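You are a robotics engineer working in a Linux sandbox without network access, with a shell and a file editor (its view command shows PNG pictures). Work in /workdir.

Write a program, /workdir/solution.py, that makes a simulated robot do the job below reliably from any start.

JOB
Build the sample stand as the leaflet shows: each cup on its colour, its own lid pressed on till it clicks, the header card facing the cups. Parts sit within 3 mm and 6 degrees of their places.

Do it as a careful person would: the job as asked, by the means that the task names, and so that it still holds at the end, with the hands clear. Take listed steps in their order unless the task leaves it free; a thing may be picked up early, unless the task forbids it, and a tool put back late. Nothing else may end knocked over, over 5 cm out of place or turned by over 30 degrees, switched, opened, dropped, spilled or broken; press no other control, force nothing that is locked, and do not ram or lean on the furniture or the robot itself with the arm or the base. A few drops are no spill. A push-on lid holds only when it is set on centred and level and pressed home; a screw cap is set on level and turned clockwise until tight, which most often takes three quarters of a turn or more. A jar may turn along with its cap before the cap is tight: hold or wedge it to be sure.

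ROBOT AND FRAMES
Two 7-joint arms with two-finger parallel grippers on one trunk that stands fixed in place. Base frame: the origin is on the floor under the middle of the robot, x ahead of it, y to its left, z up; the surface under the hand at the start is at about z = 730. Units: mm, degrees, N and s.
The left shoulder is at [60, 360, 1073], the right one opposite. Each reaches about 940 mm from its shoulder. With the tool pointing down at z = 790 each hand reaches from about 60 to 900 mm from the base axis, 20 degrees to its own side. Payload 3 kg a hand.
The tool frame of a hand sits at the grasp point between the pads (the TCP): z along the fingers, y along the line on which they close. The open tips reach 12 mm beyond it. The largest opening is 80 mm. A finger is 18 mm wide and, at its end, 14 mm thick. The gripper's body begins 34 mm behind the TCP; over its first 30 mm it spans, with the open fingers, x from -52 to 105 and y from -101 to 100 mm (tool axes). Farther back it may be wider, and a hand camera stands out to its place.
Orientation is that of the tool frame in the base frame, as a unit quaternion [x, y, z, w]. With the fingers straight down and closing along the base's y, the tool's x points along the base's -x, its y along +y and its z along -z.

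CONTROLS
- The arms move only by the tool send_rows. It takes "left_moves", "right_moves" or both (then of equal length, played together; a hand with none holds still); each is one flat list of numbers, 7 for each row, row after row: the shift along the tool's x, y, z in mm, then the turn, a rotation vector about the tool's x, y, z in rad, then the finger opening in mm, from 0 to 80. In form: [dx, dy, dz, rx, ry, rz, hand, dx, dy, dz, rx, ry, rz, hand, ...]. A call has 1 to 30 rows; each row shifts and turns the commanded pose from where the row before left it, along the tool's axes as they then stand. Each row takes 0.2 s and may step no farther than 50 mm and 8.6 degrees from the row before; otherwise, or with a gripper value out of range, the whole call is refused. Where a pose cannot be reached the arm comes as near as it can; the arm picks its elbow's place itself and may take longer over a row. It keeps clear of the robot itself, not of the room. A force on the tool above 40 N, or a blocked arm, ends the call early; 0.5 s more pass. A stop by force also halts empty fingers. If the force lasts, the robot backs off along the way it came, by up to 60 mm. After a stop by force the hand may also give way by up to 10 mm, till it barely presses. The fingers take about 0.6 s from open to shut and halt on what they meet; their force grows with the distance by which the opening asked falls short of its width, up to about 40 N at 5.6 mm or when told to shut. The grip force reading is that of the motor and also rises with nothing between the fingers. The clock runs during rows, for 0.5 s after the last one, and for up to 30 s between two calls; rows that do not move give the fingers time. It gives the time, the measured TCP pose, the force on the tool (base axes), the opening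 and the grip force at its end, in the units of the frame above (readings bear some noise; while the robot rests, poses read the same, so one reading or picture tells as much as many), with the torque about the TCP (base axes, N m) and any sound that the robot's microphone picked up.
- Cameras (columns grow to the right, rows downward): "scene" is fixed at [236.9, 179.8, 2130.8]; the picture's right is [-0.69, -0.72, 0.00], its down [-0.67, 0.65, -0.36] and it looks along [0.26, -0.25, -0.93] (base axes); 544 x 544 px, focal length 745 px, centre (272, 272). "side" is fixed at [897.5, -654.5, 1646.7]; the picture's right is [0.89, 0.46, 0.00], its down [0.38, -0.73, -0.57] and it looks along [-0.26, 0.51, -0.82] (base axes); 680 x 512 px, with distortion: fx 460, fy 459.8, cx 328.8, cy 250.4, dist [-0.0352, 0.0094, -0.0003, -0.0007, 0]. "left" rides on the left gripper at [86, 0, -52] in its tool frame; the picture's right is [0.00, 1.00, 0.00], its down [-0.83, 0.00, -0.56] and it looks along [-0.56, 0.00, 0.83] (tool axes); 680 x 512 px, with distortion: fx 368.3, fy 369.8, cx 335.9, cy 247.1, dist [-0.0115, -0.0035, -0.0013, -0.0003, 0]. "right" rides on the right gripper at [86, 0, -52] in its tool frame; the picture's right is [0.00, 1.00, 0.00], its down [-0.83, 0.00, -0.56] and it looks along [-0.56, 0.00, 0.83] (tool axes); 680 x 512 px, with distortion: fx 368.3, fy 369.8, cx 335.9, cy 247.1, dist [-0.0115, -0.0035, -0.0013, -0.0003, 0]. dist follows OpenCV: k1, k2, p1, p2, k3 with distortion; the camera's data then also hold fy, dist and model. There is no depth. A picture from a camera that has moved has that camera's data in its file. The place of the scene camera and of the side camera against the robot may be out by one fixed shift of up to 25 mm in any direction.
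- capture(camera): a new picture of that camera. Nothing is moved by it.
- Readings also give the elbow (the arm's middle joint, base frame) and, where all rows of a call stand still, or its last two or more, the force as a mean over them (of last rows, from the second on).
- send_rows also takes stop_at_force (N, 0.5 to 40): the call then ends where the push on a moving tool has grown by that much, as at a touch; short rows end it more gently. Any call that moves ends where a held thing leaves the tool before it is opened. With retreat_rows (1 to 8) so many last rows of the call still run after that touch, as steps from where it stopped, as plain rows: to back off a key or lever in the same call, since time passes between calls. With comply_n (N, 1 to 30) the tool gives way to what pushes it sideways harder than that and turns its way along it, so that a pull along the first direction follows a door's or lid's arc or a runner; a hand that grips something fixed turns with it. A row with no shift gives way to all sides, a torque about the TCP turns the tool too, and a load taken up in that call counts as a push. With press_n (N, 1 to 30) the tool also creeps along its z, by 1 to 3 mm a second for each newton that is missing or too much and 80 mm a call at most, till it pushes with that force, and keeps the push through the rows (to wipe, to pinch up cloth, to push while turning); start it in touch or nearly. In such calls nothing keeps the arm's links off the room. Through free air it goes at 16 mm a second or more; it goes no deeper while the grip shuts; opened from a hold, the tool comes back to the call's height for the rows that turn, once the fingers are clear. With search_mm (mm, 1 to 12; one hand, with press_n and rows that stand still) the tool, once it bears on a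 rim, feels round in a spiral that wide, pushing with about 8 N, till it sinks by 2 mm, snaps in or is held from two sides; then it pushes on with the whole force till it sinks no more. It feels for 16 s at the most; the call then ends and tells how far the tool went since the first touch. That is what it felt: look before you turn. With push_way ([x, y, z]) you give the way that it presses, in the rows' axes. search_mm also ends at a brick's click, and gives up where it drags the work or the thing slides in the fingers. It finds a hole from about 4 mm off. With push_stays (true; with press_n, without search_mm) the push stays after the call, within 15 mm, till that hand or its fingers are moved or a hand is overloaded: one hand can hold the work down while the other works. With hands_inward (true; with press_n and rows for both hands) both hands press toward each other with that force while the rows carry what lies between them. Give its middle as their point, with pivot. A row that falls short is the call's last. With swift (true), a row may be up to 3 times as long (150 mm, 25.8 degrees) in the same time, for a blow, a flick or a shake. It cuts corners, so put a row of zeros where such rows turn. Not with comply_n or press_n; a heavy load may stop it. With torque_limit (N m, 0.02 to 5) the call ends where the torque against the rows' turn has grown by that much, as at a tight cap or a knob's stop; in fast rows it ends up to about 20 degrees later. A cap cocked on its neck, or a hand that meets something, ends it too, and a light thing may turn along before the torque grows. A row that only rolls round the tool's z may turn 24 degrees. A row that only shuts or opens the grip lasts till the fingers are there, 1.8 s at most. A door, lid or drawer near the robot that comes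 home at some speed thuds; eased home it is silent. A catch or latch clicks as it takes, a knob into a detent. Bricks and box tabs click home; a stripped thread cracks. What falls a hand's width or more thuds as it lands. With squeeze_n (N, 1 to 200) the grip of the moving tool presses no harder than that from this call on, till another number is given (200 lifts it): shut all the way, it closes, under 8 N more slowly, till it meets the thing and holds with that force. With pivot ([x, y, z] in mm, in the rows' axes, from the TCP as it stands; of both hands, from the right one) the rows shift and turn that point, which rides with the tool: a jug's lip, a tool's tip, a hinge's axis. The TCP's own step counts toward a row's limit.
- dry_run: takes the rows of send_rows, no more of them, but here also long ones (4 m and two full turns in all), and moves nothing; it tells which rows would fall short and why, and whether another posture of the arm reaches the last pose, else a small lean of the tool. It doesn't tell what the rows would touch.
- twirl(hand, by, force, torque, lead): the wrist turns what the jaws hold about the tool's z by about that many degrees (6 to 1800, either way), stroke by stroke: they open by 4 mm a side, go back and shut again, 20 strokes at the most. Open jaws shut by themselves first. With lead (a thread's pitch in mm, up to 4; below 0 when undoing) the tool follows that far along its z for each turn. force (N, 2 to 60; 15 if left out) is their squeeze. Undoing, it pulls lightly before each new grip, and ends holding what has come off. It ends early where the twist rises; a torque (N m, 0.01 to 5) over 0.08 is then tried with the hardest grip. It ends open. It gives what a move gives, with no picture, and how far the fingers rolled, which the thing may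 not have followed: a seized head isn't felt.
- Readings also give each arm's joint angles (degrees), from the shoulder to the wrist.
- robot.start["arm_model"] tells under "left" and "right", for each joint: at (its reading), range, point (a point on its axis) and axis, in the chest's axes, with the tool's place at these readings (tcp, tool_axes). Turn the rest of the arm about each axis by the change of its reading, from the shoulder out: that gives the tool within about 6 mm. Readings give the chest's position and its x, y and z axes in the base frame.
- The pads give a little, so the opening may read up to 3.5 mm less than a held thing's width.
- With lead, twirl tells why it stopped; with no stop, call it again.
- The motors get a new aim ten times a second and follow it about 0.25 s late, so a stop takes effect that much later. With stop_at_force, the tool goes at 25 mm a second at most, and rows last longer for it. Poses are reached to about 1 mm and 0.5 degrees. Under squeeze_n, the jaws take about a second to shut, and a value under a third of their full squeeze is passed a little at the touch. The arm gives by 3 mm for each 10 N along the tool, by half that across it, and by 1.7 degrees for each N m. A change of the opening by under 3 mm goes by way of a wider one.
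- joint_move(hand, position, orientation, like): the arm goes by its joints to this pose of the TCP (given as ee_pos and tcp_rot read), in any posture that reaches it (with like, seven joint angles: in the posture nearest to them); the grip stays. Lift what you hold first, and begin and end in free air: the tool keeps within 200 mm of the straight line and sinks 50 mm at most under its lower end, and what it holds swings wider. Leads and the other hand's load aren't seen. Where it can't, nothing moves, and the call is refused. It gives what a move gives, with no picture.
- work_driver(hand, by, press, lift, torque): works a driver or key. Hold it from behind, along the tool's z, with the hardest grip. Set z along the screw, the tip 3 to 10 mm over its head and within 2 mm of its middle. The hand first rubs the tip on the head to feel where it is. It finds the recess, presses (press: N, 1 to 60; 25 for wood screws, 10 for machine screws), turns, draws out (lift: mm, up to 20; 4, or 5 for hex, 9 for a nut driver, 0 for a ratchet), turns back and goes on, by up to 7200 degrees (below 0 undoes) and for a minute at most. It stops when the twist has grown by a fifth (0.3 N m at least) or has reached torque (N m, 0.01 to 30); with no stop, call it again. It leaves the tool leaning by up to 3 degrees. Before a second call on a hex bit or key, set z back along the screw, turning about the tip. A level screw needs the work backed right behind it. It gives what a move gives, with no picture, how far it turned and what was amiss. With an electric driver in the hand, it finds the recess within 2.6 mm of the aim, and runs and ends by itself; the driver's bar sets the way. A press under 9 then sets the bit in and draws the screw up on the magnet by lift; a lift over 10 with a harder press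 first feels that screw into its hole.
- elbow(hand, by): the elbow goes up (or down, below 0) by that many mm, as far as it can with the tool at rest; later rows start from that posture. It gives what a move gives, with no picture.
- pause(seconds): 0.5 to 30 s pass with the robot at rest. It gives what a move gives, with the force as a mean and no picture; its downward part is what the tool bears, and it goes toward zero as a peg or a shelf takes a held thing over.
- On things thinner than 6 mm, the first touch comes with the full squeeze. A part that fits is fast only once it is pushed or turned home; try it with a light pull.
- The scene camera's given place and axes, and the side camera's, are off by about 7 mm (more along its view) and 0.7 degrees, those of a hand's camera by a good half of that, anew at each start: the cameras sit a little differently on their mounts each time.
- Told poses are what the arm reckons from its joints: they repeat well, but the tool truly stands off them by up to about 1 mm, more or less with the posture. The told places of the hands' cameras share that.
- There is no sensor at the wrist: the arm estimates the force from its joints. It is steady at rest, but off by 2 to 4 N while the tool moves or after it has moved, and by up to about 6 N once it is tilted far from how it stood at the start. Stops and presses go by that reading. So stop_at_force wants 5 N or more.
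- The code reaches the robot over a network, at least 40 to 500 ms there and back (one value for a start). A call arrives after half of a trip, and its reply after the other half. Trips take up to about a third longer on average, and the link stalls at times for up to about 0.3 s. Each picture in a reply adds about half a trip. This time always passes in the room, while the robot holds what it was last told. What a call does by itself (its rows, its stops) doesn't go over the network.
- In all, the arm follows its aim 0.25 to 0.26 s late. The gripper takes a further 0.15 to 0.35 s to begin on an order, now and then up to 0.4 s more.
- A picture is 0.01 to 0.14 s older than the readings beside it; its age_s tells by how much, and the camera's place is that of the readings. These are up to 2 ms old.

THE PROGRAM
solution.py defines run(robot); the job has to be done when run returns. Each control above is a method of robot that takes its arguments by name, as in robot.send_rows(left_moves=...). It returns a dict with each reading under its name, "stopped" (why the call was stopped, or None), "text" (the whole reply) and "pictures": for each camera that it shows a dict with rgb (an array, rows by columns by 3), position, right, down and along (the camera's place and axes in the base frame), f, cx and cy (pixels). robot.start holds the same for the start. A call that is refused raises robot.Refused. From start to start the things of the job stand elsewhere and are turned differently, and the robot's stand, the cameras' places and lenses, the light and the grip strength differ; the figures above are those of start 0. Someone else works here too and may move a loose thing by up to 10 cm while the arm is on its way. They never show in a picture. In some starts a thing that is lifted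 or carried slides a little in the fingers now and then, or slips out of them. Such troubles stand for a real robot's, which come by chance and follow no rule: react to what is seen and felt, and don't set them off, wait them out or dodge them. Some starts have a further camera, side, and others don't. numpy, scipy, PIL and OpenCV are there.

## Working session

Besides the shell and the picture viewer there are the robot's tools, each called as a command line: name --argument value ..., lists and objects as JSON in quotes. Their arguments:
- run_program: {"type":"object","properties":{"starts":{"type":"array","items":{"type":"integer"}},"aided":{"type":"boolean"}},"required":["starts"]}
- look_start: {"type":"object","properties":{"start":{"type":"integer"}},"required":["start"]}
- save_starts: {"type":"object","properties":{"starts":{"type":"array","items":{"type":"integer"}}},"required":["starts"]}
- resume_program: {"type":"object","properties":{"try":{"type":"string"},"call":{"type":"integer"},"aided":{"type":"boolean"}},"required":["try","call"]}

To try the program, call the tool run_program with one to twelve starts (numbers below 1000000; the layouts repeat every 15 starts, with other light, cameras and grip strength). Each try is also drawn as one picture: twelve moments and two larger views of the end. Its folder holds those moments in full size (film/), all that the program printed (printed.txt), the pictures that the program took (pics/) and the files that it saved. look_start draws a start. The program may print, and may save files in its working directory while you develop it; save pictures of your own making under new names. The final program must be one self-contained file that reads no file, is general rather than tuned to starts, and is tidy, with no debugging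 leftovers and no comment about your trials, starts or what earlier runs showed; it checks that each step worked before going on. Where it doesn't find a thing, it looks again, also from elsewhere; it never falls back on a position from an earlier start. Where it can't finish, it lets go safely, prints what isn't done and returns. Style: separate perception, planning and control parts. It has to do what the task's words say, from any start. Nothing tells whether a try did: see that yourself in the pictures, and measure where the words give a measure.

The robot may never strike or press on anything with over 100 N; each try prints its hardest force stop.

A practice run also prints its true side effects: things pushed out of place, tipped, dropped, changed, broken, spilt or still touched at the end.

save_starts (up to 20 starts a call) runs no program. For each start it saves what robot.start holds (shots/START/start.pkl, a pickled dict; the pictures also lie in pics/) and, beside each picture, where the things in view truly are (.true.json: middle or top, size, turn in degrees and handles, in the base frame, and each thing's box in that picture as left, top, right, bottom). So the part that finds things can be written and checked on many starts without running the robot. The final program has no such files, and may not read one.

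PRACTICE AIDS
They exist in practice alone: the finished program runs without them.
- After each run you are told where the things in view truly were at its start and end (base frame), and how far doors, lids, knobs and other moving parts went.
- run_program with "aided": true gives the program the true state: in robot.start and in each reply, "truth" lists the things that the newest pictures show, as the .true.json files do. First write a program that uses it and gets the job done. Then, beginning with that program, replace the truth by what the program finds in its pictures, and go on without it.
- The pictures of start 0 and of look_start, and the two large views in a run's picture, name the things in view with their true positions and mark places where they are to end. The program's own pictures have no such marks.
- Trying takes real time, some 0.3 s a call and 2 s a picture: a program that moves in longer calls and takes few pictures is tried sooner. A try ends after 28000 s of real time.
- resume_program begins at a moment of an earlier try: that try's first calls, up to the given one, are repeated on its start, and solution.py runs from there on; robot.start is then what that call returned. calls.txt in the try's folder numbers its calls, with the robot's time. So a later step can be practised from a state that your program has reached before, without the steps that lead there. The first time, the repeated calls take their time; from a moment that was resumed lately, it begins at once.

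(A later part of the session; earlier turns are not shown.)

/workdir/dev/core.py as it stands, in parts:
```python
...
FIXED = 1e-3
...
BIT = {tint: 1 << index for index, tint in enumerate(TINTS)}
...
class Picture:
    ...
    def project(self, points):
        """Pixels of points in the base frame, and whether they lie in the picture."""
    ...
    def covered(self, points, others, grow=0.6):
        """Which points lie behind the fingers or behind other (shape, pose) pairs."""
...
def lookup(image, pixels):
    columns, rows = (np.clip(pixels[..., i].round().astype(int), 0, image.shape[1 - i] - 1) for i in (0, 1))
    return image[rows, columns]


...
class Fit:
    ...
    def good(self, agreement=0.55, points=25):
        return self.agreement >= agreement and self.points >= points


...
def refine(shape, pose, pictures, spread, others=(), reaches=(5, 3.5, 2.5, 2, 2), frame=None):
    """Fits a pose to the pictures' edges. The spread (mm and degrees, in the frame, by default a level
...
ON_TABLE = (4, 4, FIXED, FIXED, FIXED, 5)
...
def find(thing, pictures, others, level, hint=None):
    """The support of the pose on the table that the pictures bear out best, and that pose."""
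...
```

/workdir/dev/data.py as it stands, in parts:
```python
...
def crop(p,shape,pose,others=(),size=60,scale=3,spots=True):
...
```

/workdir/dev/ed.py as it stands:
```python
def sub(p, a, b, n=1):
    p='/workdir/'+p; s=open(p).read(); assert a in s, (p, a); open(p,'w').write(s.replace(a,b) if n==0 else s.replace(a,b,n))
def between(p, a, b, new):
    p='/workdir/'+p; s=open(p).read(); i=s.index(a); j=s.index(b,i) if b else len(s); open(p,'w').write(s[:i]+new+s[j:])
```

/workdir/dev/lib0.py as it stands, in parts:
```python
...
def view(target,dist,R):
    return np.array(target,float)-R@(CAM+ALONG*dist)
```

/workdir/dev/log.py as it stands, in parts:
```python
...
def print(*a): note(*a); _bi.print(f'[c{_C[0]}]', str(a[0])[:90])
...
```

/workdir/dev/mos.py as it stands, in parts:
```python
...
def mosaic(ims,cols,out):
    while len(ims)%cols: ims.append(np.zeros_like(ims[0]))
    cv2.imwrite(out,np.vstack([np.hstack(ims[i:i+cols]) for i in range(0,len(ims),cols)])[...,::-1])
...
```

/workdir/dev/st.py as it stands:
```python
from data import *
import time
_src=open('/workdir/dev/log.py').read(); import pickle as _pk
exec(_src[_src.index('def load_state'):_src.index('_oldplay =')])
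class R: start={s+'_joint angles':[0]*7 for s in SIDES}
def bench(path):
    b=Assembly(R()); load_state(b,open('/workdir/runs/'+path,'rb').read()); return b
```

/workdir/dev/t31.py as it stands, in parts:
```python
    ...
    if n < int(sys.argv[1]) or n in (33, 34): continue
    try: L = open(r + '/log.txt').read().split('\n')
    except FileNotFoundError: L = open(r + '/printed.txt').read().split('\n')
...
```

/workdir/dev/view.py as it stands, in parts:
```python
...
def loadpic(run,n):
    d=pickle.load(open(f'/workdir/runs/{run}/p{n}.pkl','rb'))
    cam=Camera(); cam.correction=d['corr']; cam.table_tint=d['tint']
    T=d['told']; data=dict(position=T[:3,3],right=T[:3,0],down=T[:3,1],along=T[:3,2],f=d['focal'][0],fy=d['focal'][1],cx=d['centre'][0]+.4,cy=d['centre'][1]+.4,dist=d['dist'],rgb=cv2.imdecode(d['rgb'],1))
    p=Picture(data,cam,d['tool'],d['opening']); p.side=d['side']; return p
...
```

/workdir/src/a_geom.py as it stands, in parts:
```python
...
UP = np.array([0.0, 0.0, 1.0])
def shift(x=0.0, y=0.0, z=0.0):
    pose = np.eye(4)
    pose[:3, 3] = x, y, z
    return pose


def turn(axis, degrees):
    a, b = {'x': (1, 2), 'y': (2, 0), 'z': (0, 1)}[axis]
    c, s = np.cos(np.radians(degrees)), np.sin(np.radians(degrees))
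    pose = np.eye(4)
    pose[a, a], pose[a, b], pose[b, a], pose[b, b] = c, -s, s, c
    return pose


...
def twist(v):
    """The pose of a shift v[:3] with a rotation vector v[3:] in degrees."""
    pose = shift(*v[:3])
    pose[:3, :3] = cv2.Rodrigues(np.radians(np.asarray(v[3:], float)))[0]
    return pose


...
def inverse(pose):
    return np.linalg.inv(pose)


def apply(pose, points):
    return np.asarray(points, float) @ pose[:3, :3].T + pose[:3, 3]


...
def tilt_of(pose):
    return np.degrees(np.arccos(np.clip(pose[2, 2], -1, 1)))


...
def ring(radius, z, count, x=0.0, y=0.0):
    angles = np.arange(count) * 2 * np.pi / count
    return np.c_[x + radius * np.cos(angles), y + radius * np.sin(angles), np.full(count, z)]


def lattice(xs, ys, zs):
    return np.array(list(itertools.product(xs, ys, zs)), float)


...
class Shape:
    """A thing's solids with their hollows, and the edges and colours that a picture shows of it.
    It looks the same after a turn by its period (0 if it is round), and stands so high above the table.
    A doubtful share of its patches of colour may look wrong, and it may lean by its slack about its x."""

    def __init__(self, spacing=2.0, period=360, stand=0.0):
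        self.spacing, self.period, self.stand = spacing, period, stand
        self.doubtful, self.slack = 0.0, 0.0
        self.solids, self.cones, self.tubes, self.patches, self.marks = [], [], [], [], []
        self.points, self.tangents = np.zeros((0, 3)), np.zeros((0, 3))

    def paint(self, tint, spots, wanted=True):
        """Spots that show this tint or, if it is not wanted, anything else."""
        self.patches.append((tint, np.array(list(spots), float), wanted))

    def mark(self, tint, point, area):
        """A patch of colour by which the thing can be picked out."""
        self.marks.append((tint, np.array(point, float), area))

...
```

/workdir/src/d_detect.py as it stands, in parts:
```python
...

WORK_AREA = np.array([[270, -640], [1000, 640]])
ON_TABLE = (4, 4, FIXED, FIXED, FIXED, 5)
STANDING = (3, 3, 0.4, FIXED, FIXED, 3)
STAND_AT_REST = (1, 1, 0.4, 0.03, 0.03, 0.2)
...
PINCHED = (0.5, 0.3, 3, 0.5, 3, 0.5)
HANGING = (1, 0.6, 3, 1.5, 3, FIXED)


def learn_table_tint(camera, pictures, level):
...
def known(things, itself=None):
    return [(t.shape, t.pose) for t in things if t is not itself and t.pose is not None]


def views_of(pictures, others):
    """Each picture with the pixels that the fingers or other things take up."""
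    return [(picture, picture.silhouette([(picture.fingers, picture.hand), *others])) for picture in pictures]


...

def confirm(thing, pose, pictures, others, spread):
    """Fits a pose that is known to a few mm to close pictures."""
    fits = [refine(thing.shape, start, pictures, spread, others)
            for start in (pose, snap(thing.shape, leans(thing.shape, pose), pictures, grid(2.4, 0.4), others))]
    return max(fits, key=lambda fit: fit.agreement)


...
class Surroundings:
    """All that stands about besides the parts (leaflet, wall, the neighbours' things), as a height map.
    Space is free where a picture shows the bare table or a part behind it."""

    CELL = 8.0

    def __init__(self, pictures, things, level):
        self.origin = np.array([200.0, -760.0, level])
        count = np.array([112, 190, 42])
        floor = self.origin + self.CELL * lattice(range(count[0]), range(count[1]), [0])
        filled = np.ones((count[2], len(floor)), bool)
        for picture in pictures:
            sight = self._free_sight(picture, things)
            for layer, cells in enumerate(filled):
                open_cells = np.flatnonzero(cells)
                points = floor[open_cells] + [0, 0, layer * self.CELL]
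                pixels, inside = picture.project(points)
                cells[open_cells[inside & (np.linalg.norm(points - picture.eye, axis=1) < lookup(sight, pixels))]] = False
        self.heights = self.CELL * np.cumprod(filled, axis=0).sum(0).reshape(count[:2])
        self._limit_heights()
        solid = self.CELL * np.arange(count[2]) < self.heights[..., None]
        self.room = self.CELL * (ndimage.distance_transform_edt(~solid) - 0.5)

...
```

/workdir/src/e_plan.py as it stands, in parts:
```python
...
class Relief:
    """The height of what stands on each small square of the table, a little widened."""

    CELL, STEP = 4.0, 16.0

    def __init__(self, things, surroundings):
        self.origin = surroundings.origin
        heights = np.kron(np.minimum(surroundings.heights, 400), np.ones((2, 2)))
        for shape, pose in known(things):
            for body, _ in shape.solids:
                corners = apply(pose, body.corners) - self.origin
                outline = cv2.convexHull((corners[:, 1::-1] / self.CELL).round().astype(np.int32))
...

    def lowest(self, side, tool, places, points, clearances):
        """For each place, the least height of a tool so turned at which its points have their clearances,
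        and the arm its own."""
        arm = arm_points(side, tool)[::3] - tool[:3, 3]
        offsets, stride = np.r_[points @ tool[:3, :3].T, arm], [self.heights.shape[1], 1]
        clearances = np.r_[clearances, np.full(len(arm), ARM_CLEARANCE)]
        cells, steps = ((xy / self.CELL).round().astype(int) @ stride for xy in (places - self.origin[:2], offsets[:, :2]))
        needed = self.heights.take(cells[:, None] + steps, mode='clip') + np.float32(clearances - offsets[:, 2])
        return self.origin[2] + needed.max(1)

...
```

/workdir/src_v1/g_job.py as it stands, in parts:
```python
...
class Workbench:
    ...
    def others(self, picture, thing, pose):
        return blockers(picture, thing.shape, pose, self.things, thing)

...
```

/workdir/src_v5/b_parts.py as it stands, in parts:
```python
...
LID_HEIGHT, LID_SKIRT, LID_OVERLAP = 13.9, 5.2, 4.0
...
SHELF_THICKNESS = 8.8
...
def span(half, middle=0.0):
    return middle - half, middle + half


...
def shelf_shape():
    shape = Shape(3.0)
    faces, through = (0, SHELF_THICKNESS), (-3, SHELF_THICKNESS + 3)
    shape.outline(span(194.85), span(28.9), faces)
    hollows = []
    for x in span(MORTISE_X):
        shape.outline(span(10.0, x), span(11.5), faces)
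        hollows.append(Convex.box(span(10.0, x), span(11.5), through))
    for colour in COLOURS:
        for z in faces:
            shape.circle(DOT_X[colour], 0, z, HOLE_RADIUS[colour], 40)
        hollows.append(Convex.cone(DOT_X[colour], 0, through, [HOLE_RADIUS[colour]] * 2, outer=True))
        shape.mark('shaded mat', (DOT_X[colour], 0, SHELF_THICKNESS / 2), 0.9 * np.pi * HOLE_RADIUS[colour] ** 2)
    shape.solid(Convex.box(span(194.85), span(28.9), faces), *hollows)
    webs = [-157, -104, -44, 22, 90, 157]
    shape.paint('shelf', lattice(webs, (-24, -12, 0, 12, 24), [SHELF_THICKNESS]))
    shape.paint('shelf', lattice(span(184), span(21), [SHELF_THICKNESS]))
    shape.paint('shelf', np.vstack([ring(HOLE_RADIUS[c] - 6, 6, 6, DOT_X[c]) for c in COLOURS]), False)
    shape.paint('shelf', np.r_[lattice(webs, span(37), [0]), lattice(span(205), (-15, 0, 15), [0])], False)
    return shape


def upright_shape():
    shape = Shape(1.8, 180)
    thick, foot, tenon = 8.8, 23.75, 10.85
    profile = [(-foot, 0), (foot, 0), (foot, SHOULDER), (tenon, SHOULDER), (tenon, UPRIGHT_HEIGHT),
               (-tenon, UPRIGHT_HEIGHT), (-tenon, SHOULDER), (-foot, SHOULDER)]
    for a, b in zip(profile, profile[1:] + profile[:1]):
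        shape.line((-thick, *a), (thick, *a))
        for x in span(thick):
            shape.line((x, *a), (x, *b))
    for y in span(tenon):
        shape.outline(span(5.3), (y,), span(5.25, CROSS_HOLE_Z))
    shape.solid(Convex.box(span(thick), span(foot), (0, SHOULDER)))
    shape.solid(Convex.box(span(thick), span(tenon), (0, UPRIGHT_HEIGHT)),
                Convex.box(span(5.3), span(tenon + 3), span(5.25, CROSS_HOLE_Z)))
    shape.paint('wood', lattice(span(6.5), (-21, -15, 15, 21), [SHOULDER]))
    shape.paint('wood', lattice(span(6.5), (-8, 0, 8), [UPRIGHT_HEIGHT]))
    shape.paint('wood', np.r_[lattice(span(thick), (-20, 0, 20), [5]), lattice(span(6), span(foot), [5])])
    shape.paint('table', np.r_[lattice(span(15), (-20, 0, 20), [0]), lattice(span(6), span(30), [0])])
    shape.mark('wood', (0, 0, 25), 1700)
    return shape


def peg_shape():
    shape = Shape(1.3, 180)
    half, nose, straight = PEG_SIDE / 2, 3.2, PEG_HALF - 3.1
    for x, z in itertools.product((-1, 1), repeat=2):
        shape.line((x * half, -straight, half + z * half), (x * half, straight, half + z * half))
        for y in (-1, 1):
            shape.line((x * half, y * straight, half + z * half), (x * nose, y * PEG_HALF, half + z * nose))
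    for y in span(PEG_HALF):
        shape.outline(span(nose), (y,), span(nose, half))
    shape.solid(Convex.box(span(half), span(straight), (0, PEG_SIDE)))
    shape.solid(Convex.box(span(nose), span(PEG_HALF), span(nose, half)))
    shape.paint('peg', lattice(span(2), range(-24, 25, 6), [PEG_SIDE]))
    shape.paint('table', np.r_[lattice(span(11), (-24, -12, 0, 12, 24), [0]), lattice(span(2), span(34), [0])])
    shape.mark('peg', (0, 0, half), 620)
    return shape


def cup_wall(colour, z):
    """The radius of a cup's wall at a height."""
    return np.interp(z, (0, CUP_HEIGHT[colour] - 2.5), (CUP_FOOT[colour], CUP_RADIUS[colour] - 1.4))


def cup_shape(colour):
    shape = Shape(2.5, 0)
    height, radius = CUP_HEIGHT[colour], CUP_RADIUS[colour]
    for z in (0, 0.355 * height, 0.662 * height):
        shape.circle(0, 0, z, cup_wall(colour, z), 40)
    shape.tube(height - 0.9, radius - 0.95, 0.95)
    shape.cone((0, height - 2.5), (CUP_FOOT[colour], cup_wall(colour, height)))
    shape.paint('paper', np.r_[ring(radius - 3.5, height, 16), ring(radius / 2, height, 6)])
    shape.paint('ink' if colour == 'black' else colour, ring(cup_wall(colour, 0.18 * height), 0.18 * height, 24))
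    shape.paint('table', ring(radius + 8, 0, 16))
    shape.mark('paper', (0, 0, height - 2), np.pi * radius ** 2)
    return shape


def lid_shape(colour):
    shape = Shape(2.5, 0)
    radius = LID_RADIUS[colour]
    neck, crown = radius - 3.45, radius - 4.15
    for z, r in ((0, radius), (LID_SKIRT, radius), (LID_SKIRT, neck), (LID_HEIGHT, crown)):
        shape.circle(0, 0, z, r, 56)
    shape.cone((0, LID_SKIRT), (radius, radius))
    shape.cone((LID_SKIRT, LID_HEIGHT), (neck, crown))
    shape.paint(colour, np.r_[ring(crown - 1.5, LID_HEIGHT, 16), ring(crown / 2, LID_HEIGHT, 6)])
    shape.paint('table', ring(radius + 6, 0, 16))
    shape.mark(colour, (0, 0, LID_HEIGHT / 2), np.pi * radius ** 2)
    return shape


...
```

View /tmp/v1.png

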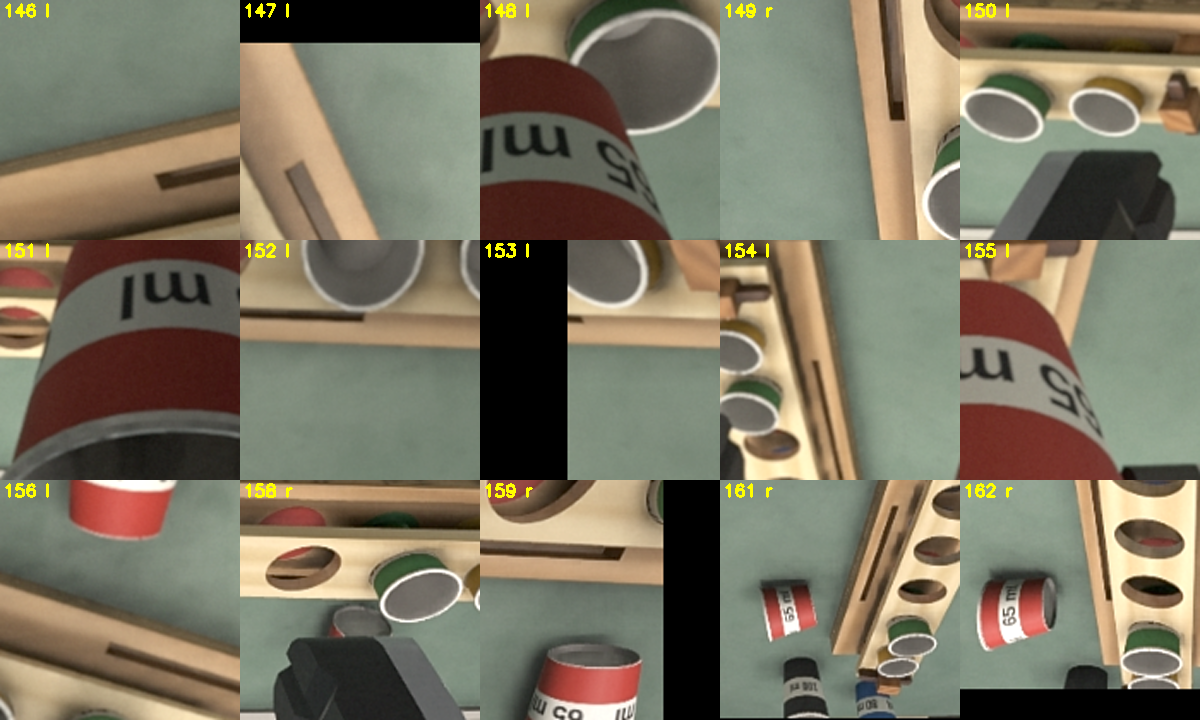

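View /tmp/v2.png

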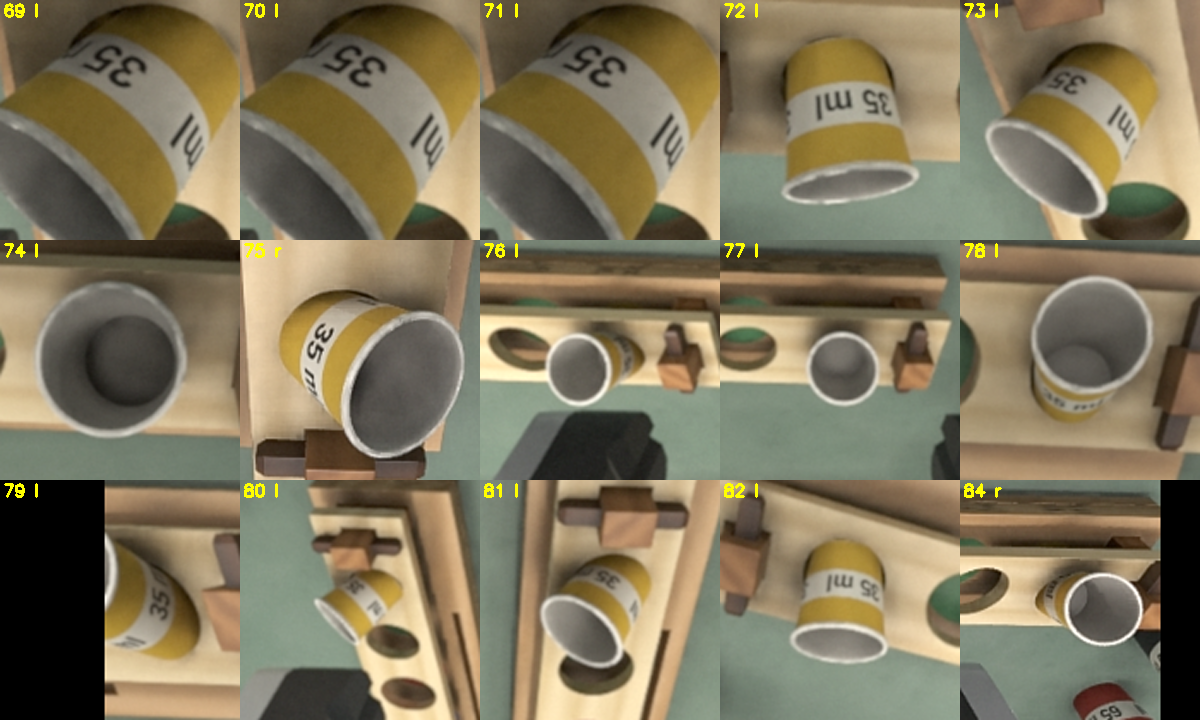

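```bash
cd /workdir; grep -h -o -H -E "SLIP.*|LOST.*|Trouble: .*" runs/03[0-2]_start*/log.txt runs/040*/log.txt | sed 's/runs\///; s/\/log.txt//' | cut -c1-140 | grep -v "has not stayed\|missed\|not where it was"
```

```text
030_start12:Trouble: the right arm was stopped in row 7 (right hand): the force on the tool passed its limit at 40 N (the readings are from 
030_start12:Trouble: the right arm was stopped in row 2 (right hand): the force on the tool passed its limit at 45 N (the readings are from 
030_start12:Trouble: the right arm was stopped in row 2 (right hand): the force on the tool passed its limit at 51 N (the readings are from 
030_start12:Trouble: the right arm was stopped in row 2 (right hand): the force on the tool passed its limit at 52 N (the readings are from 
030_start13:Trouble: the right arm was stopped in row 10 (right hand): the force on the tool passed its limit at 48 N (the readings are from
030_start13:Trouble: the right arm was stopped in row 3 (right hand): the force on the tool passed its limit at 57 N (the readings are from 
030_start13:Trouble: the right arm was stopped in row 3 (right hand): the force on the tool passed its limit at 43 N (the readings are from 
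030_start13:Trouble: the right arm was stopped in row 3 (right hand): the force on the tool passed its limit at 43 N (the readings are from 
030_start16:SLIP peg at [ 383. -128.  744.] base frame [ 192. -210.   13.] w 6.1
030_start16:Trouble: the peg is not in the fingers as it was taken.
030_start16:Trouble: the right arm falls short of its goal.
030_start16:SLIP green lid at [384. -35. 744.] base frame [  99. -208.   15.] w 9.4
030_start16:Trouble: the green lid is not in the fingers as it was taken.
030_start17:Trouble: the shelf does not go into its place.
030_start17:LOST black cup (pictures up to 71)
030_start17:Trouble: the right arm falls short of its goal.
030_start17:Trouble: the right arm falls short of its goal.
030_start17:Trouble: the right arm falls short of its goal.
030_start17:Trouble: the right arm falls short of its goal.
030_start17:Trouble: the right arm falls short of its goal.
030_start17:Trouble: the right arm falls short of its goal.
030_start18:SLIP black cup at [479. 222. 750.] base frame [168. 168.  20.] w 50.8
030_start18:Trouble: the black cup is not in the fingers as it was taken.
030_start18:Trouble: the yellow lid is not in the fingers as it was taken.
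030_start18:Trouble: the yellow lid is not in the fingers as it was taken.
030_start18:Trouble: the yellow lid is not in the fingers as it was taken.
030_start18:Trouble: the yellow lid is not in the fingers as it was taken.
030_start19:LOST peg (pictures up to 24)
030_start19:Trouble: the right arm falls short of its goal.
030_start19:Trouble: the right arm falls short of its goal.
030_start19:Trouble: the right arm falls short of its goal.
030_start19:Trouble: the right arm falls short of its goal.
030_start19:Trouble: the right arm falls short of its goal.
030_start21:Trouble: the blue cup is not in the fingers as it was taken.
030_start21:LOST green lid (pictures up to 143)
030_start21:Trouble: the red lid is not in the fingers as it was taken.
030_start21:Trouble: the red lid is not in the fingers as it was taken.
030_start21:Trouble: the red lid is not in the fingers as it was taken.
030_start21:Trouble: the red lid is not in the fingers as it was taken.
030_start22:Trouble: the yellow cup does not go into its place.
030_start22:Trouble: the black cup is not in the fingers as it was taken.
030_start22:LOST black cup (pictures up to 147)
030_start22:Trouble: the card does not go into its place.
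030_start24:LOST yellow lid (pictures up to 64)
030_start24:LOST red lid (pictures up to 64)
030_start24:Trouble: the peg is not in the fingers as it was taken.
030_start24:Trouble: the peg is not in the fingers as it was taken.
030_start25:Trouble: the right arm was stopped in row 9 (right hand): the force on the tool passed its limit at 42 N (the readings are from 
030_start25:Trouble: the right arm was stopped in row 5 (right hand): the force on the tool passed its limit at 40 N (the readings are from 
030_start25:LOST red lid (pictures up to 117)
030_start25:Trouble: no hand can take the blue lid to its place.
030_start25:Trouble: no hand can take the blue lid to its place.
030_start25:Trouble: no hand can take the blue lid to its place.
030_start25:Trouble: no hand can take the blue lid to its place.
030_start25:Trouble: no hand can take the blue lid to its place.
030_start5:SLIP black cup at [479.  37. 750.] base frame [ -15. -124.   20.] w 51.5
030_start5:Trouble: the black cup is not in the fingers as it was taken.
030_start5:SLIP green lid at [ 448. -126.  745.] base frame [ 147. -153.   15.] w 18.5
030_start5:Trouble: the green lid is not in the fingers as it was taken.
031_start17:Trouble: the blue cup is not in the fingers as it was taken.
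031_start24:SLIP green cup at [500. 274. 730.] base frame [-209. -121.   -0.] w 40.4
031_start24:Trouble: the blue cup is not in the fingers as it was taken.
031_start24:SLIP blue cup at [453.  -0. 744.] base frame [  68. -157.   15.] w 48.5
031_start24:Trouble: the blue cup is not in the fingers as it was taken.
032_start12:SLIP blue lid at [ 691. -119.  745.] base frame [ -33. -224.   16.] w 0.0
032_start12:Trouble: the blue lid is not in the fingers as it was taken.
032_start17:Trouble: the black cup is not in the fingers as it was taken.
032_start17:Trouble: no hand can take the black cup to its place.
032_start17:Trouble: no hand can take the black cup to its place.
032_start17:Trouble: no hand can take the black cup to its place.
032_start17:Trouble: no hand can take the black cup to its place.
032_start17:Trouble: no hand can take the black cup to its place.
032_start18:SLIP green lid at [ 589. -219.  746.] base frame [ -21. -247.   16.] w 0.0
032_start18:Trouble: the green lid is not in the fingers as it was taken.
032_start21:Trouble: the black cup is not in the fingers as it was taken.
032_start22:SLIP black lid at [ 366. -192.  744.] base frame [-193.  141.   14.] w 34.9
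032_start22:Trouble: the black lid is not in the fingers as it was taken.
032_start24:SLIP yellow cup at [612. 194. 792.] base frame [-133.   -6.   62.] w 39.1
032_start24:Trouble: the yellow cup is not in the fingers as it was taken.
032_start24:LOST yellow cup (pictures up to 99)
032_start24:SLIP green cup at [557. 129. 796.] base frame [-66. -58.  67.] w 38.5
032_start24:Trouble: the green cup is not in the fingers as it was taken.
032_start24:Trouble: the green cup is not in the fingers as it was taken.
032_start24:SLIP red cup at [754. 192. 749.] base frame [-138.  136.   20.] w 45.2
032_start24:Trouble: the red cup is not in the fingers as it was taken.
032_start24:Trouble: the red cup is not in the fingers as it was taken.
032_start25:Trouble: the green cup is not in the fingers as it was taken.
032_start25:LOST card (pictures up to 169)
032_start26:SLIP shelf at [532.   2. 785.] base frame [  1. -94.  55.] w 5.1
032_start26:Trouble: the shelf is not in the fingers as it was taken.
032_start26:SLIP blue cup at [701. 380. 745.] base frame [395.  32.  14.] w 47.8
032_start26:Trouble: the blue cup is not in the fingers as it was taken.
032_start26:SLIP blue cup at [624.  80. 749.] base frame [ 120. -111.   19.] w 45.1
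032_start26:Trouble: the blue cup is not in the fingers as it was taken.
032_start26:SLIP black cup at [484. 251. 750.] base frame [155. 108.  19.] w 52.0
032_start26:Trouble: the black cup is not in the fingers as it was taken.
032_start38:Trouble: the black cup is not in the fingers as it was taken.
040_start17:LOST red cup (pictures up to 110)
040_start24:SLIP peg at [395. 224. 744.] base frame [-154. -224.   15.] w 0.0
040_start24:Trouble: the peg is not in the fingers as it was taken.
040_start24:LOST red cup (pictures up to 173)
040_start24:Trouble: the black cup is not in the fingers as it was taken.
040_start26:SLIP yellow lid at [ 545. -115.  746.] base frame [ -76. -182.   15.] w 30.9
040_start26:Trouble: the yellow lid is not in the fingers as it was taken.
```

```bash
cd /workdir/dev; python3 - <<'EOF'
from ed import *
sub('src/a_geom.py', '''    It looks the same after a turn by its period (0 if it is round), and stands so high above the table.
    A doubtful share of its patches of colour may look wrong, and it may lean by its slack about its x."""

    def __init__(self, spacing=2.0, period=360, stand=0.0):
        self.spacing, self.period, self.stand = spacing, period, stand
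        self.doubtful, self.slack = 0.0, 0.0
        self.solids, self.cones, self.tubes, self.patches, self.marks = [], [], [], [], []
''', '''    It looks the same after a turn by its period (0 if it is round), and stands so high above the table.
    A doubtful share of its patches of colour may look wrong, and it may lean by its slack about its x.
    However it has fallen, it looks as if its z were no farther from upright than its greatest tilt."""

    def __init__(self, spacing=2.0, period=360, stand=0.0, greatest_tilt=180):
        self.spacing, self.period, self.stand, self.greatest_tilt = spacing, period, stand, greatest_tilt
        self.doubtful, self.slack = 0.0, 0.0
        self.solids, self.cones, self.tubes, self.patches, self.marks, self.coats = [], [], [], [], [], []
''')
sub('src/a_geom.py', '''    def mark(self, tint''', '''    def coat(self, tint, spots, normals=(0, 0, 0)):
        """Spots that show this tint in any pose: toward their normals or, without any, to all sides."""
        self.coats.append((tint, spots, np.broadcast_to(normals, spots.shape)))

    def mark(self, tint''')
sub('src/b_parts.py', "    shape = Shape(3.0)\n    faces, through", "    shape = Shape(3.0, greatest_tilt=40)\n    faces, through")
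sub('src/b_parts.py', "    shape.paint('shelf', lattice(span(184), span(21), [SHELF_THICKNESS]))\n", "    shape.paint('shelf', lattice(span(184), span(21), [SHELF_THICKNESS]))\n    shape.coat('shelf', np.r_[lattice(webs, (-25, -9, 9, 25), [7]), lattice(span(191), (-25, -9, 9, 25), [7])])\n")
sub('src/b_parts.py', "    shape.mark('wood', (0, 0, 25), 1700)\n", "    shape.mark('wood', (0, 0, 25), 1700)\n    shape.coat('wood', np.r_[lattice(span(7), (-22, -7, 7, 22), (2, 14, 26)), lattice(span(7), span(9), (35, 45, 53))])\n")
sub('src/b_parts.py', "shape = Shape(1.3, 180)", "shape = Shape(1.3, 180, greatest_tilt=50)")
sub('src/b_parts.py', "    shape.mark('peg', (0, 0, half), 620)\n", "    shape.mark('peg', (0, 0, half), 620)\n    shape.coat('peg', lattice(span(2.2), np.linspace(-26, 26, 9), span(2.2, half)))\n")
sub('src/b_parts.py', '''    shape.paint('ink' if colour == 'black' else colour, ring(''', '''    tint = 'ink' if colour == 'black' else colour
    shape.paint(tint, ring(''')
sub('src/b_parts.py', '''    shape.mark('paper', (0, 0, height - 2), np.pi * radius ** 2)
''', '''    shape.mark('paper', (0, 0, height - 2), np.pi * radius ** 2)
    for band, shares in ((tint, (0.06, 0.29, 0.73, 0.9)), ('paper', (0.41, 0.61))):
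        for z in height * np.array(shares):
            shape.coat(band, ring(cup_wall(colour, z), z, 14), ring(1, 0, 14))
    shape.coat('paper', np.r_[ring(radius - 3, height, 16), ring(radius / 2, height, 8)], UP)
''')
sub('src/b_parts.py', '''    shape.mark(colour, (0, 0, LID_HEIGHT / 2), np.pi * radius ** 2)
''', '''    shape.mark(colour, (0, 0, LID_HEIGHT / 2), np.pi * radius ** 2)
    shape.coat(colour, np.r_[ring(radius - 1.5, 2.5, 20), ring(crown - 1.5, LID_HEIGHT - 1.5, 20)])
''')
sub('src/d_detect.py', "WORK_AREA = np.array([[270, -640], [1000, 640]])\n", "WORK_AREA = np.array([[270, -640], [1000, 640]])\nMAP_CORNER, MAP_CELL, MAP_SIZE = np.array([200.0, -760.0]), 4.0, np.array([224, 380])\n")
sub('src/d_detect.py', "HANGING = (1, 0.6, 3, 1.5, 3, FIXED)\n", "HANGING = (1, 0.6, 3, 1.5, 3, FIXED)\nTUMBLED = (4, 4, 4, 8, 8, 8)\n")
sub('src/d_detect.py', '''def confirm(thing''', '''def top_heights(pairs, level):
    """How high (shape, pose) pairs stand over each small square of the table."""
    heights = np.zeros(MAP_SIZE)
    for shape, pose in pairs:
        for body, _ in shape.solids:
            corners = apply(pose, body.corners) - [*MAP_CORNER, level]
            outline = cv2.convexHull((corners[:, 1::-1] / MAP_CELL).round().astype(np.int32))
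            heights = np.maximum(heights, cv2.fillConvexPoly(np.zeros_like(heights), outline, corners[:, 2].max()))
    return heights


class Search:
    """Looks for a thing that may have fallen over, or onto others."""

    def __init__(self, thing, pictures, others, level):
        self.thing, self.others, self.level = thing, others, level
        self.views, self.floor = views_of(pictures, []), level + top_heights(others, level)
        tints, spots, normals = zip(*thing.shape.coats)
        self.bits = np.repeat([BIT[tint] for tint in tints], list(map(len, spots)))
        self.spots, self.normals = np.vstack(spots) - thing.centre, np.vstack(normals)
        self.random = np.random.default_rng(0)

    def in_the_open(self, points):
        return points[..., 2] > lookup(self.floor, (points[..., :2] - MAP_CORNER)[..., ::-1] / MAP_CELL)

    def places(self):
        """The points on which the thing's main colour falls in most pictures, the likeliest first."""
        points = lattice(*(range(lo, hi, 8) for lo, hi in WORK_AREA.T), self.level + np.arange(4, 120, 8))
        points = points[self.in_the_open(points)]
        votes, looks = np.zeros((2, len(points)))
        for picture, blind in self.views:
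            pixels, seen = picture.project(points)
            seen &= ~lookup(blind, pixels)
            coloured = cv2.blur((picture.tints & self.bits[0] > 0).astype(np.float32), (9, 9))
            votes, looks = votes + seen * lookup(coloured, pixels), looks + seen
        shares, found = votes / (looks + 5), []
        while len(found) < 6 and shares.max() > 0.1:
            found.append(points[shares.argmax()])
            shares[np.linalg.norm(points - found[-1], axis=1) < self.thing.radius + 15] = 0
        return found

    def coat_scores(self, views, middles, turns):
        """How well the views show the thing's colours for each of these poses."""
        axes = turns.as_matrix().transpose(0, 2, 1)
        points, normals = middles[:, None] + self.spots @ axes, self.normals @ axes
        in_the_open, scores = self.in_the_open(points), 0.0
        for picture, blind in views:
            rays = picture.eye - points
            rays /= np.linalg.norm(rays, axis=-1, keepdims=True)
            facing = (normals * (rays - 0.25 * normals)).sum(-1) >= 0
            pixels, seen = picture.project(points)
            seen &= facing & in_the_open & ~lookup(blind, pixels)
            right = lookup(picture.tints, pixels) & self.bits > 0
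            scores += np.maximum((seen * (2 * right - 1)).sum(1) / (facing.sum(1) + 5), 0) ** 2
        return scores

    def rough_pose(self, place, views):
        """Breeds poses near a place from those that fit the colours best."""
        radius = self.thing.radius
        middles, turns = self.random.normal(place, radius / 3, (2500, 3)), Rotation.random(2500, self.random)
        for scatter in np.geomspace(0.3, 0.015, 14):
            possible = turns.as_matrix()[:, 2, 2] >= np.cos(np.radians(self.thing.shape.greatest_tilt))
            best = np.repeat(np.argsort(-self.coat_scores(views, middles, turns) * possible)[:50], 10)
            pose = twist([*middles[best[0]], *turns[best[0]].as_rotvec(degrees=True)]) @ shift(*-self.thing.centre)
            noise = self.random.normal(0, scatter, (2, len(best), 3)) * (np.arange(len(best)) % 10 > 0)[:, None]
            middles, turns = middles[best] + 0.7 * radius * noise[0], Rotation.from_rotvec(noise[1]) * turns[best]
        return pose

    def nearest_views(self, place):
        views = [(p, blind) for p, blind in self.views for pixel, inside in [p.project(place)]
                 if inside and not lookup(blind, pixel) and not p.covered(place[None], self.others)[0]]
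        return sorted(views, key=lambda view: np.linalg.norm(view[0].eye - place))[:6]

    def fit(self, pose, spread):
        pictures = [picture for picture, _ in self.nearest_views(apply(pose, self.thing.centre))]
        for reaches in ((12, 10, 8, 6, 5), (5, 3.5, 2.5, 2, 2)):
            fit = refine(self.thing.shape, pose, pictures, spread, self.others, reaches)
            pose = fit.pose
        return fit

    def best_fit(self):
        best, centre = Fit(None, 0.0, 0), shift(*self.thing.centre)
        for place in self.places():
            views = self.nearest_views(place)
            if len(views) > 1 and not best.good(0.7):
                pose = self.rough_pose(place, views)
                for start in (pose, pose @ centre @ turn('x', 180) @ inverse(centre)):
                    fit = self.fit(start, TUMBLED)
                    if fit.good(best.agreement, 100) and tilt_of(fit.pose) <= self.thing.shape.greatest_tilt:
                        best = fit
        return best


def confirm(thing''')
sub('src/d_detect.py', '''        self.origin = np.array([200.0, -760.0, level])
        count = np.array([112, 190, 42])
''', '''        self.origin = np.array([*MAP_CORNER, level])
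        count = np.array([*MAP_SIZE // 2, 42])
''')
sub('src/d_detect.py', "    CELL = 8.0\n", "    CELL = 2 * MAP_CELL\n")
between('src/e_plan.py', "    CELL, STEP = 4.0, 16.0", "    def lowest(", '''    STEP = 16.0

    def __init__(self, things, surroundings):
        self.origin = surroundings.origin
        heights = np.maximum(np.kron(np.minimum(surroundings.heights, 400), np.ones((2, 2))),
                             top_heights(known(things), self.origin[2]))
        self.heights = ndimage.grey_dilation(heights, size=5).astype(np.float32)

''')
sub('src/e_plan.py', "(xy / self.CELL)", "(xy / MAP_CELL)")
EOF
cd ..; dev/build.sh; for r in 031_start17 031_start24 032_start24 030_start22 030_start21 023_start5 023_start9 027_start22 040_start24 040_start17; do echo $r; grep -h -E "STATE|LOST|SLIP|Trouble" runs/$r/log.txt | cut -c1-60 | grep -B2 -A2 -E "LOST|not in the fingers|SLIP" | tr '\n' ';' | cut -c1-900; echo; done
```

```text
031_start17
[c232 p56 714s] STATE 232;[c259 p62 786s] STATE 259;[c282 p67 849s] Trouble: the blue cup is not in the fingers ;[c354 p88 1005s] STATE 354;[c360 p89 1030s] Trouble: the blue cup is not where it was.;

031_start24
[c257 p63 672s] STATE 257;[c290 p69 771s] STATE 290;[c302 p70 794s] SLIP green cup at [500. 274. 730.] base fram;[c313 p74 827s] STATE 313;[c342 p80 889s] STATE 342;[c363 p85 942s] Trouble: the blue cup is not in the fingers ;[c441 p105 1092s] STATE 441;[c454 p106 1134s] SLIP blue cup at [453.  -0. 744.] base fra;[c458 p108 1143s] Trouble: the blue cup is not in the finger;[c530 p129 1300s] STATE 530;

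032_start24
[c223 p56 613s] STATE 223;[c253 p64 699s] STATE 253;[c273 p67 747s] SLIP yellow cup at [612. 194. 792.] base fra;[c275 p68 752s] Trouble: the yellow cup is not in the finger;[c379 p99 1069s] STATE 379;[c379 p99 1069s] LOST yellow cup (pictures up to 99);[c394 p101 1124s] SLIP green cup at [557. 129. 796.] base fr;[c396 p102 1129s] Trouble: the green cup is not in the finge;[c466 p123 1304s] STATE 466;--;[c559 p147 1559s] STATE 559;[c582 p152 1631s] STATE 582;[c597 p154 1655s] SLIP red cup at [754. 192. 749.] base fram;[c599 p155 1658s] Trouble: the red cup is not in the fingers;[c667 p176 1803s] STATE 667;[c686 p180 1863s] Trouble: the red cup is not in the fingers;[c757 p201 2010s] STATE 757;[c783 p207 2095s] STATE 783;

030_start22
[c407 p118 1177s] Trouble: the black cup is not in the finge;[c474 p147 1394s] STATE 474;[c474 p147 1394s] LOST black cup (pictures up to 147);[c496 p153 1468s] STATE 496;[c515 p158 1518s] STATE 515;

030_start21
[c229 p62 614s] STATE 229;[c251 p68 676s] STATE 251;[c261 p70 695s] Trouble: the blue cup is not in the fingers ;[c306 p89 853s] STATE 306;[c328 p95 935s] STATE 328;--;[c422 p115 1207s] Trouble: the stand is not where it was.;[c488 p143 1465s] STATE 488;[c488 p143 1465s] LOST green lid (pictures up to 143);[c511 p148 1541s] Trouble: the red cup is not where it was.;[c514 p149 1560s] Trouble: the red lid is not in the fingers;[c517 p150 1567s] Trouble: the red lid is not in the fingers;[c520 p151 1574s] Trouble: the red lid is not in the fingers;[c523 p152 1581s] Trouble: the red lid is not in the fingers;

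023_start5

023_start9

027_start22

040_start24
[c315 p77 626s] Trouble: the fingers missed the peg.;[c378 p95 768s] STATE 378;[c416 p101 849s] SLIP peg at [395. 224. 744.] base frame [-1;[c418 p102 852s] Trouble: the peg is not in the fingers as i;[c486 p120 956s] STATE 486;[c518 p127 1021s] STATE 518;--;[c593 p145 1157s] Trouble: the stand is not where it was.;[c696 p173 1402s] STATE 696;[c696 p173 1402s] LOST red cup (pictures up to 173);[c724 p179 1475s] STATE 724;[c738 p182 1502s] Trouble: the black cup is not in the finge;

040_start17
[c339 p82 753s] Trouble: the stand is not where it was.;[c439 p110 997s] STATE 439;[c439 p110 997s] LOST red cup (pictures up to 110);[c468 p116 1061s] STATE 468;[c493 p122 1109s] STATE 493;
grep: runs/023_start5/log.txt: No such file or directory
grep: runs/023_start9/log.txt: No such file or directory
```

```bash
cd /workdir/dev; cat > t50.py <<'EOF'
from st import *
from view import loadpic
import sys
CASES=[('032_start24',379,69,99,'yellow cup'),('031_start17',354,68,88,'blue cup'),('031_start24',530,109,129,'blue cup'),('030_start22',474,119,147,'black cup'),
 ('030_start21',488,116,143,'green lid'),('040_start24',696,158,173,'red cup'),('032_start24',379,69,99,'black cup'),('032_start24',379,69,99,'black lid'),('032_start24',379,69,99,'red lid'),('040_start24',486,103,120,'peg')]
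ims=[]
for run,st,a,z,name in [CASES[int(i)] for i in sys.argv[1:]] or CASES:
    b=bench(f'{run}/state_{st}.pkl'); pics=[loadpic(run,n) for n in range(a,z+1)]
    thing=[t for t in b.things if str(t)==name and t.seat is None][0]; others=known(b.things,thing)
    t0=time.time(); backing,pose=find(thing,pics,others,b.level); t1=time.time()
    S=Search(thing,pics,others,b.level); places=S.places(); t2=time.time(); fit=S.best_fit()
    print(run,name,'table',round(backing,2),pose is not None and (apply(pose,thing.centre).round(),round(S.fit(pose,ON_TABLE).agreement,2)),f'{t1-t0:.0f}s | places',len(places),f'{t2-t1:.1f}s fit {fit.agreement:.2f}/{fit.points}',fit.pose is not None and (apply(fit.pose,thing.centre).round(1),round(tilt_of(fit.pose),1)),f'{time.time()-t2:.1f}s',flush=True)
    if fit.pose is not None:
        for p,_ in S.nearest_views(apply(fit.pose,thing.centre))[:3]: ims.append(cv2.resize(crop(p,thing.shape,fit.pose,others,90,2,False),(230,230),interpolation=cv2.INTER_AREA))
mosaic(ims,6,'/tmp/v.png')
EOF
python3 t50.py
```

```text
032_start24 yellow cup table 0.01 (array([ 811., -410.,  750.]), np.float64(0.19)) 3s | places 6 1.1s fit 0.77/1062 (array([606.2, 191.9, 787. ]), np.float64(35.0)) 3.7s
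031_start17 blue cup table 0.0 False 2s | places 6 0.8s fit 0.33/1121 (array([582. ,   5.7, 793.7]), np.float64(5.8)) 7.9s
031_start24 blue cup table 2.75 (array([449.,  -2., 757.]), np.float64(0.79)) 2s | places 6 0.9s fit 0.80/832 (array([449.1,  -2.3, 757.4]), np.float64(0.3)) 4.3s
030_start22 black cup table 0.0 False 3s | places 6 1.2s fit 0.13/955 (array([244.3, -85.5, 770.1]), np.float64(130.3)) 10.5s
030_start21 green lid table 0.27 (array([ 369., -567.,  736.]), np.float64(0.21)) 2s | places 6 1.2s fit 0.45/636 (array([718. , 579.2, 722.1]), np.float64(100.5)) 4.6s
040_start24 red cup table 0.02 (array([846., 193., 754.]), np.float64(0.26)) 1s | places 6 0.6s fit 0.78/1111 (array([724.1, 155.3, 751. ]), np.float64(83.1)) 2.8s
032_start24 black cup table 2.01 (array([695., 333., 761.]), np.float64(0.84)) 2s | places 6 1.0s fit 0.89/1019 (array([694.9, 332.7, 761.5]), np.float64(0.1)) 7.5s
032_start24 black lid table 3.01 (array([ 365., -202.,  736.]), np.float64(0.8)) 1s | places 6 1.0s fit 0.80/991 (array([ 365.4, -202. ,  736.3]), np.float64(0.7)) 1.8s
032_start24 red lid table 1.72 (array([ 632., -204.,  736.]), np.float64(0.74)) 1s | places 6 1.1s fit 0.74/932 (array([ 632.3, -203.7,  736.5]), np.float64(0.9)) 2.4s
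040_start24 peg table 3.47 (array([394., 151., 734.]), np.float64(0.89)) 1s | places 6 0.7s fit 0.93/959 (array([394.1, 150.8, 734.1]), np.float64(3.3)) 1.3s
```

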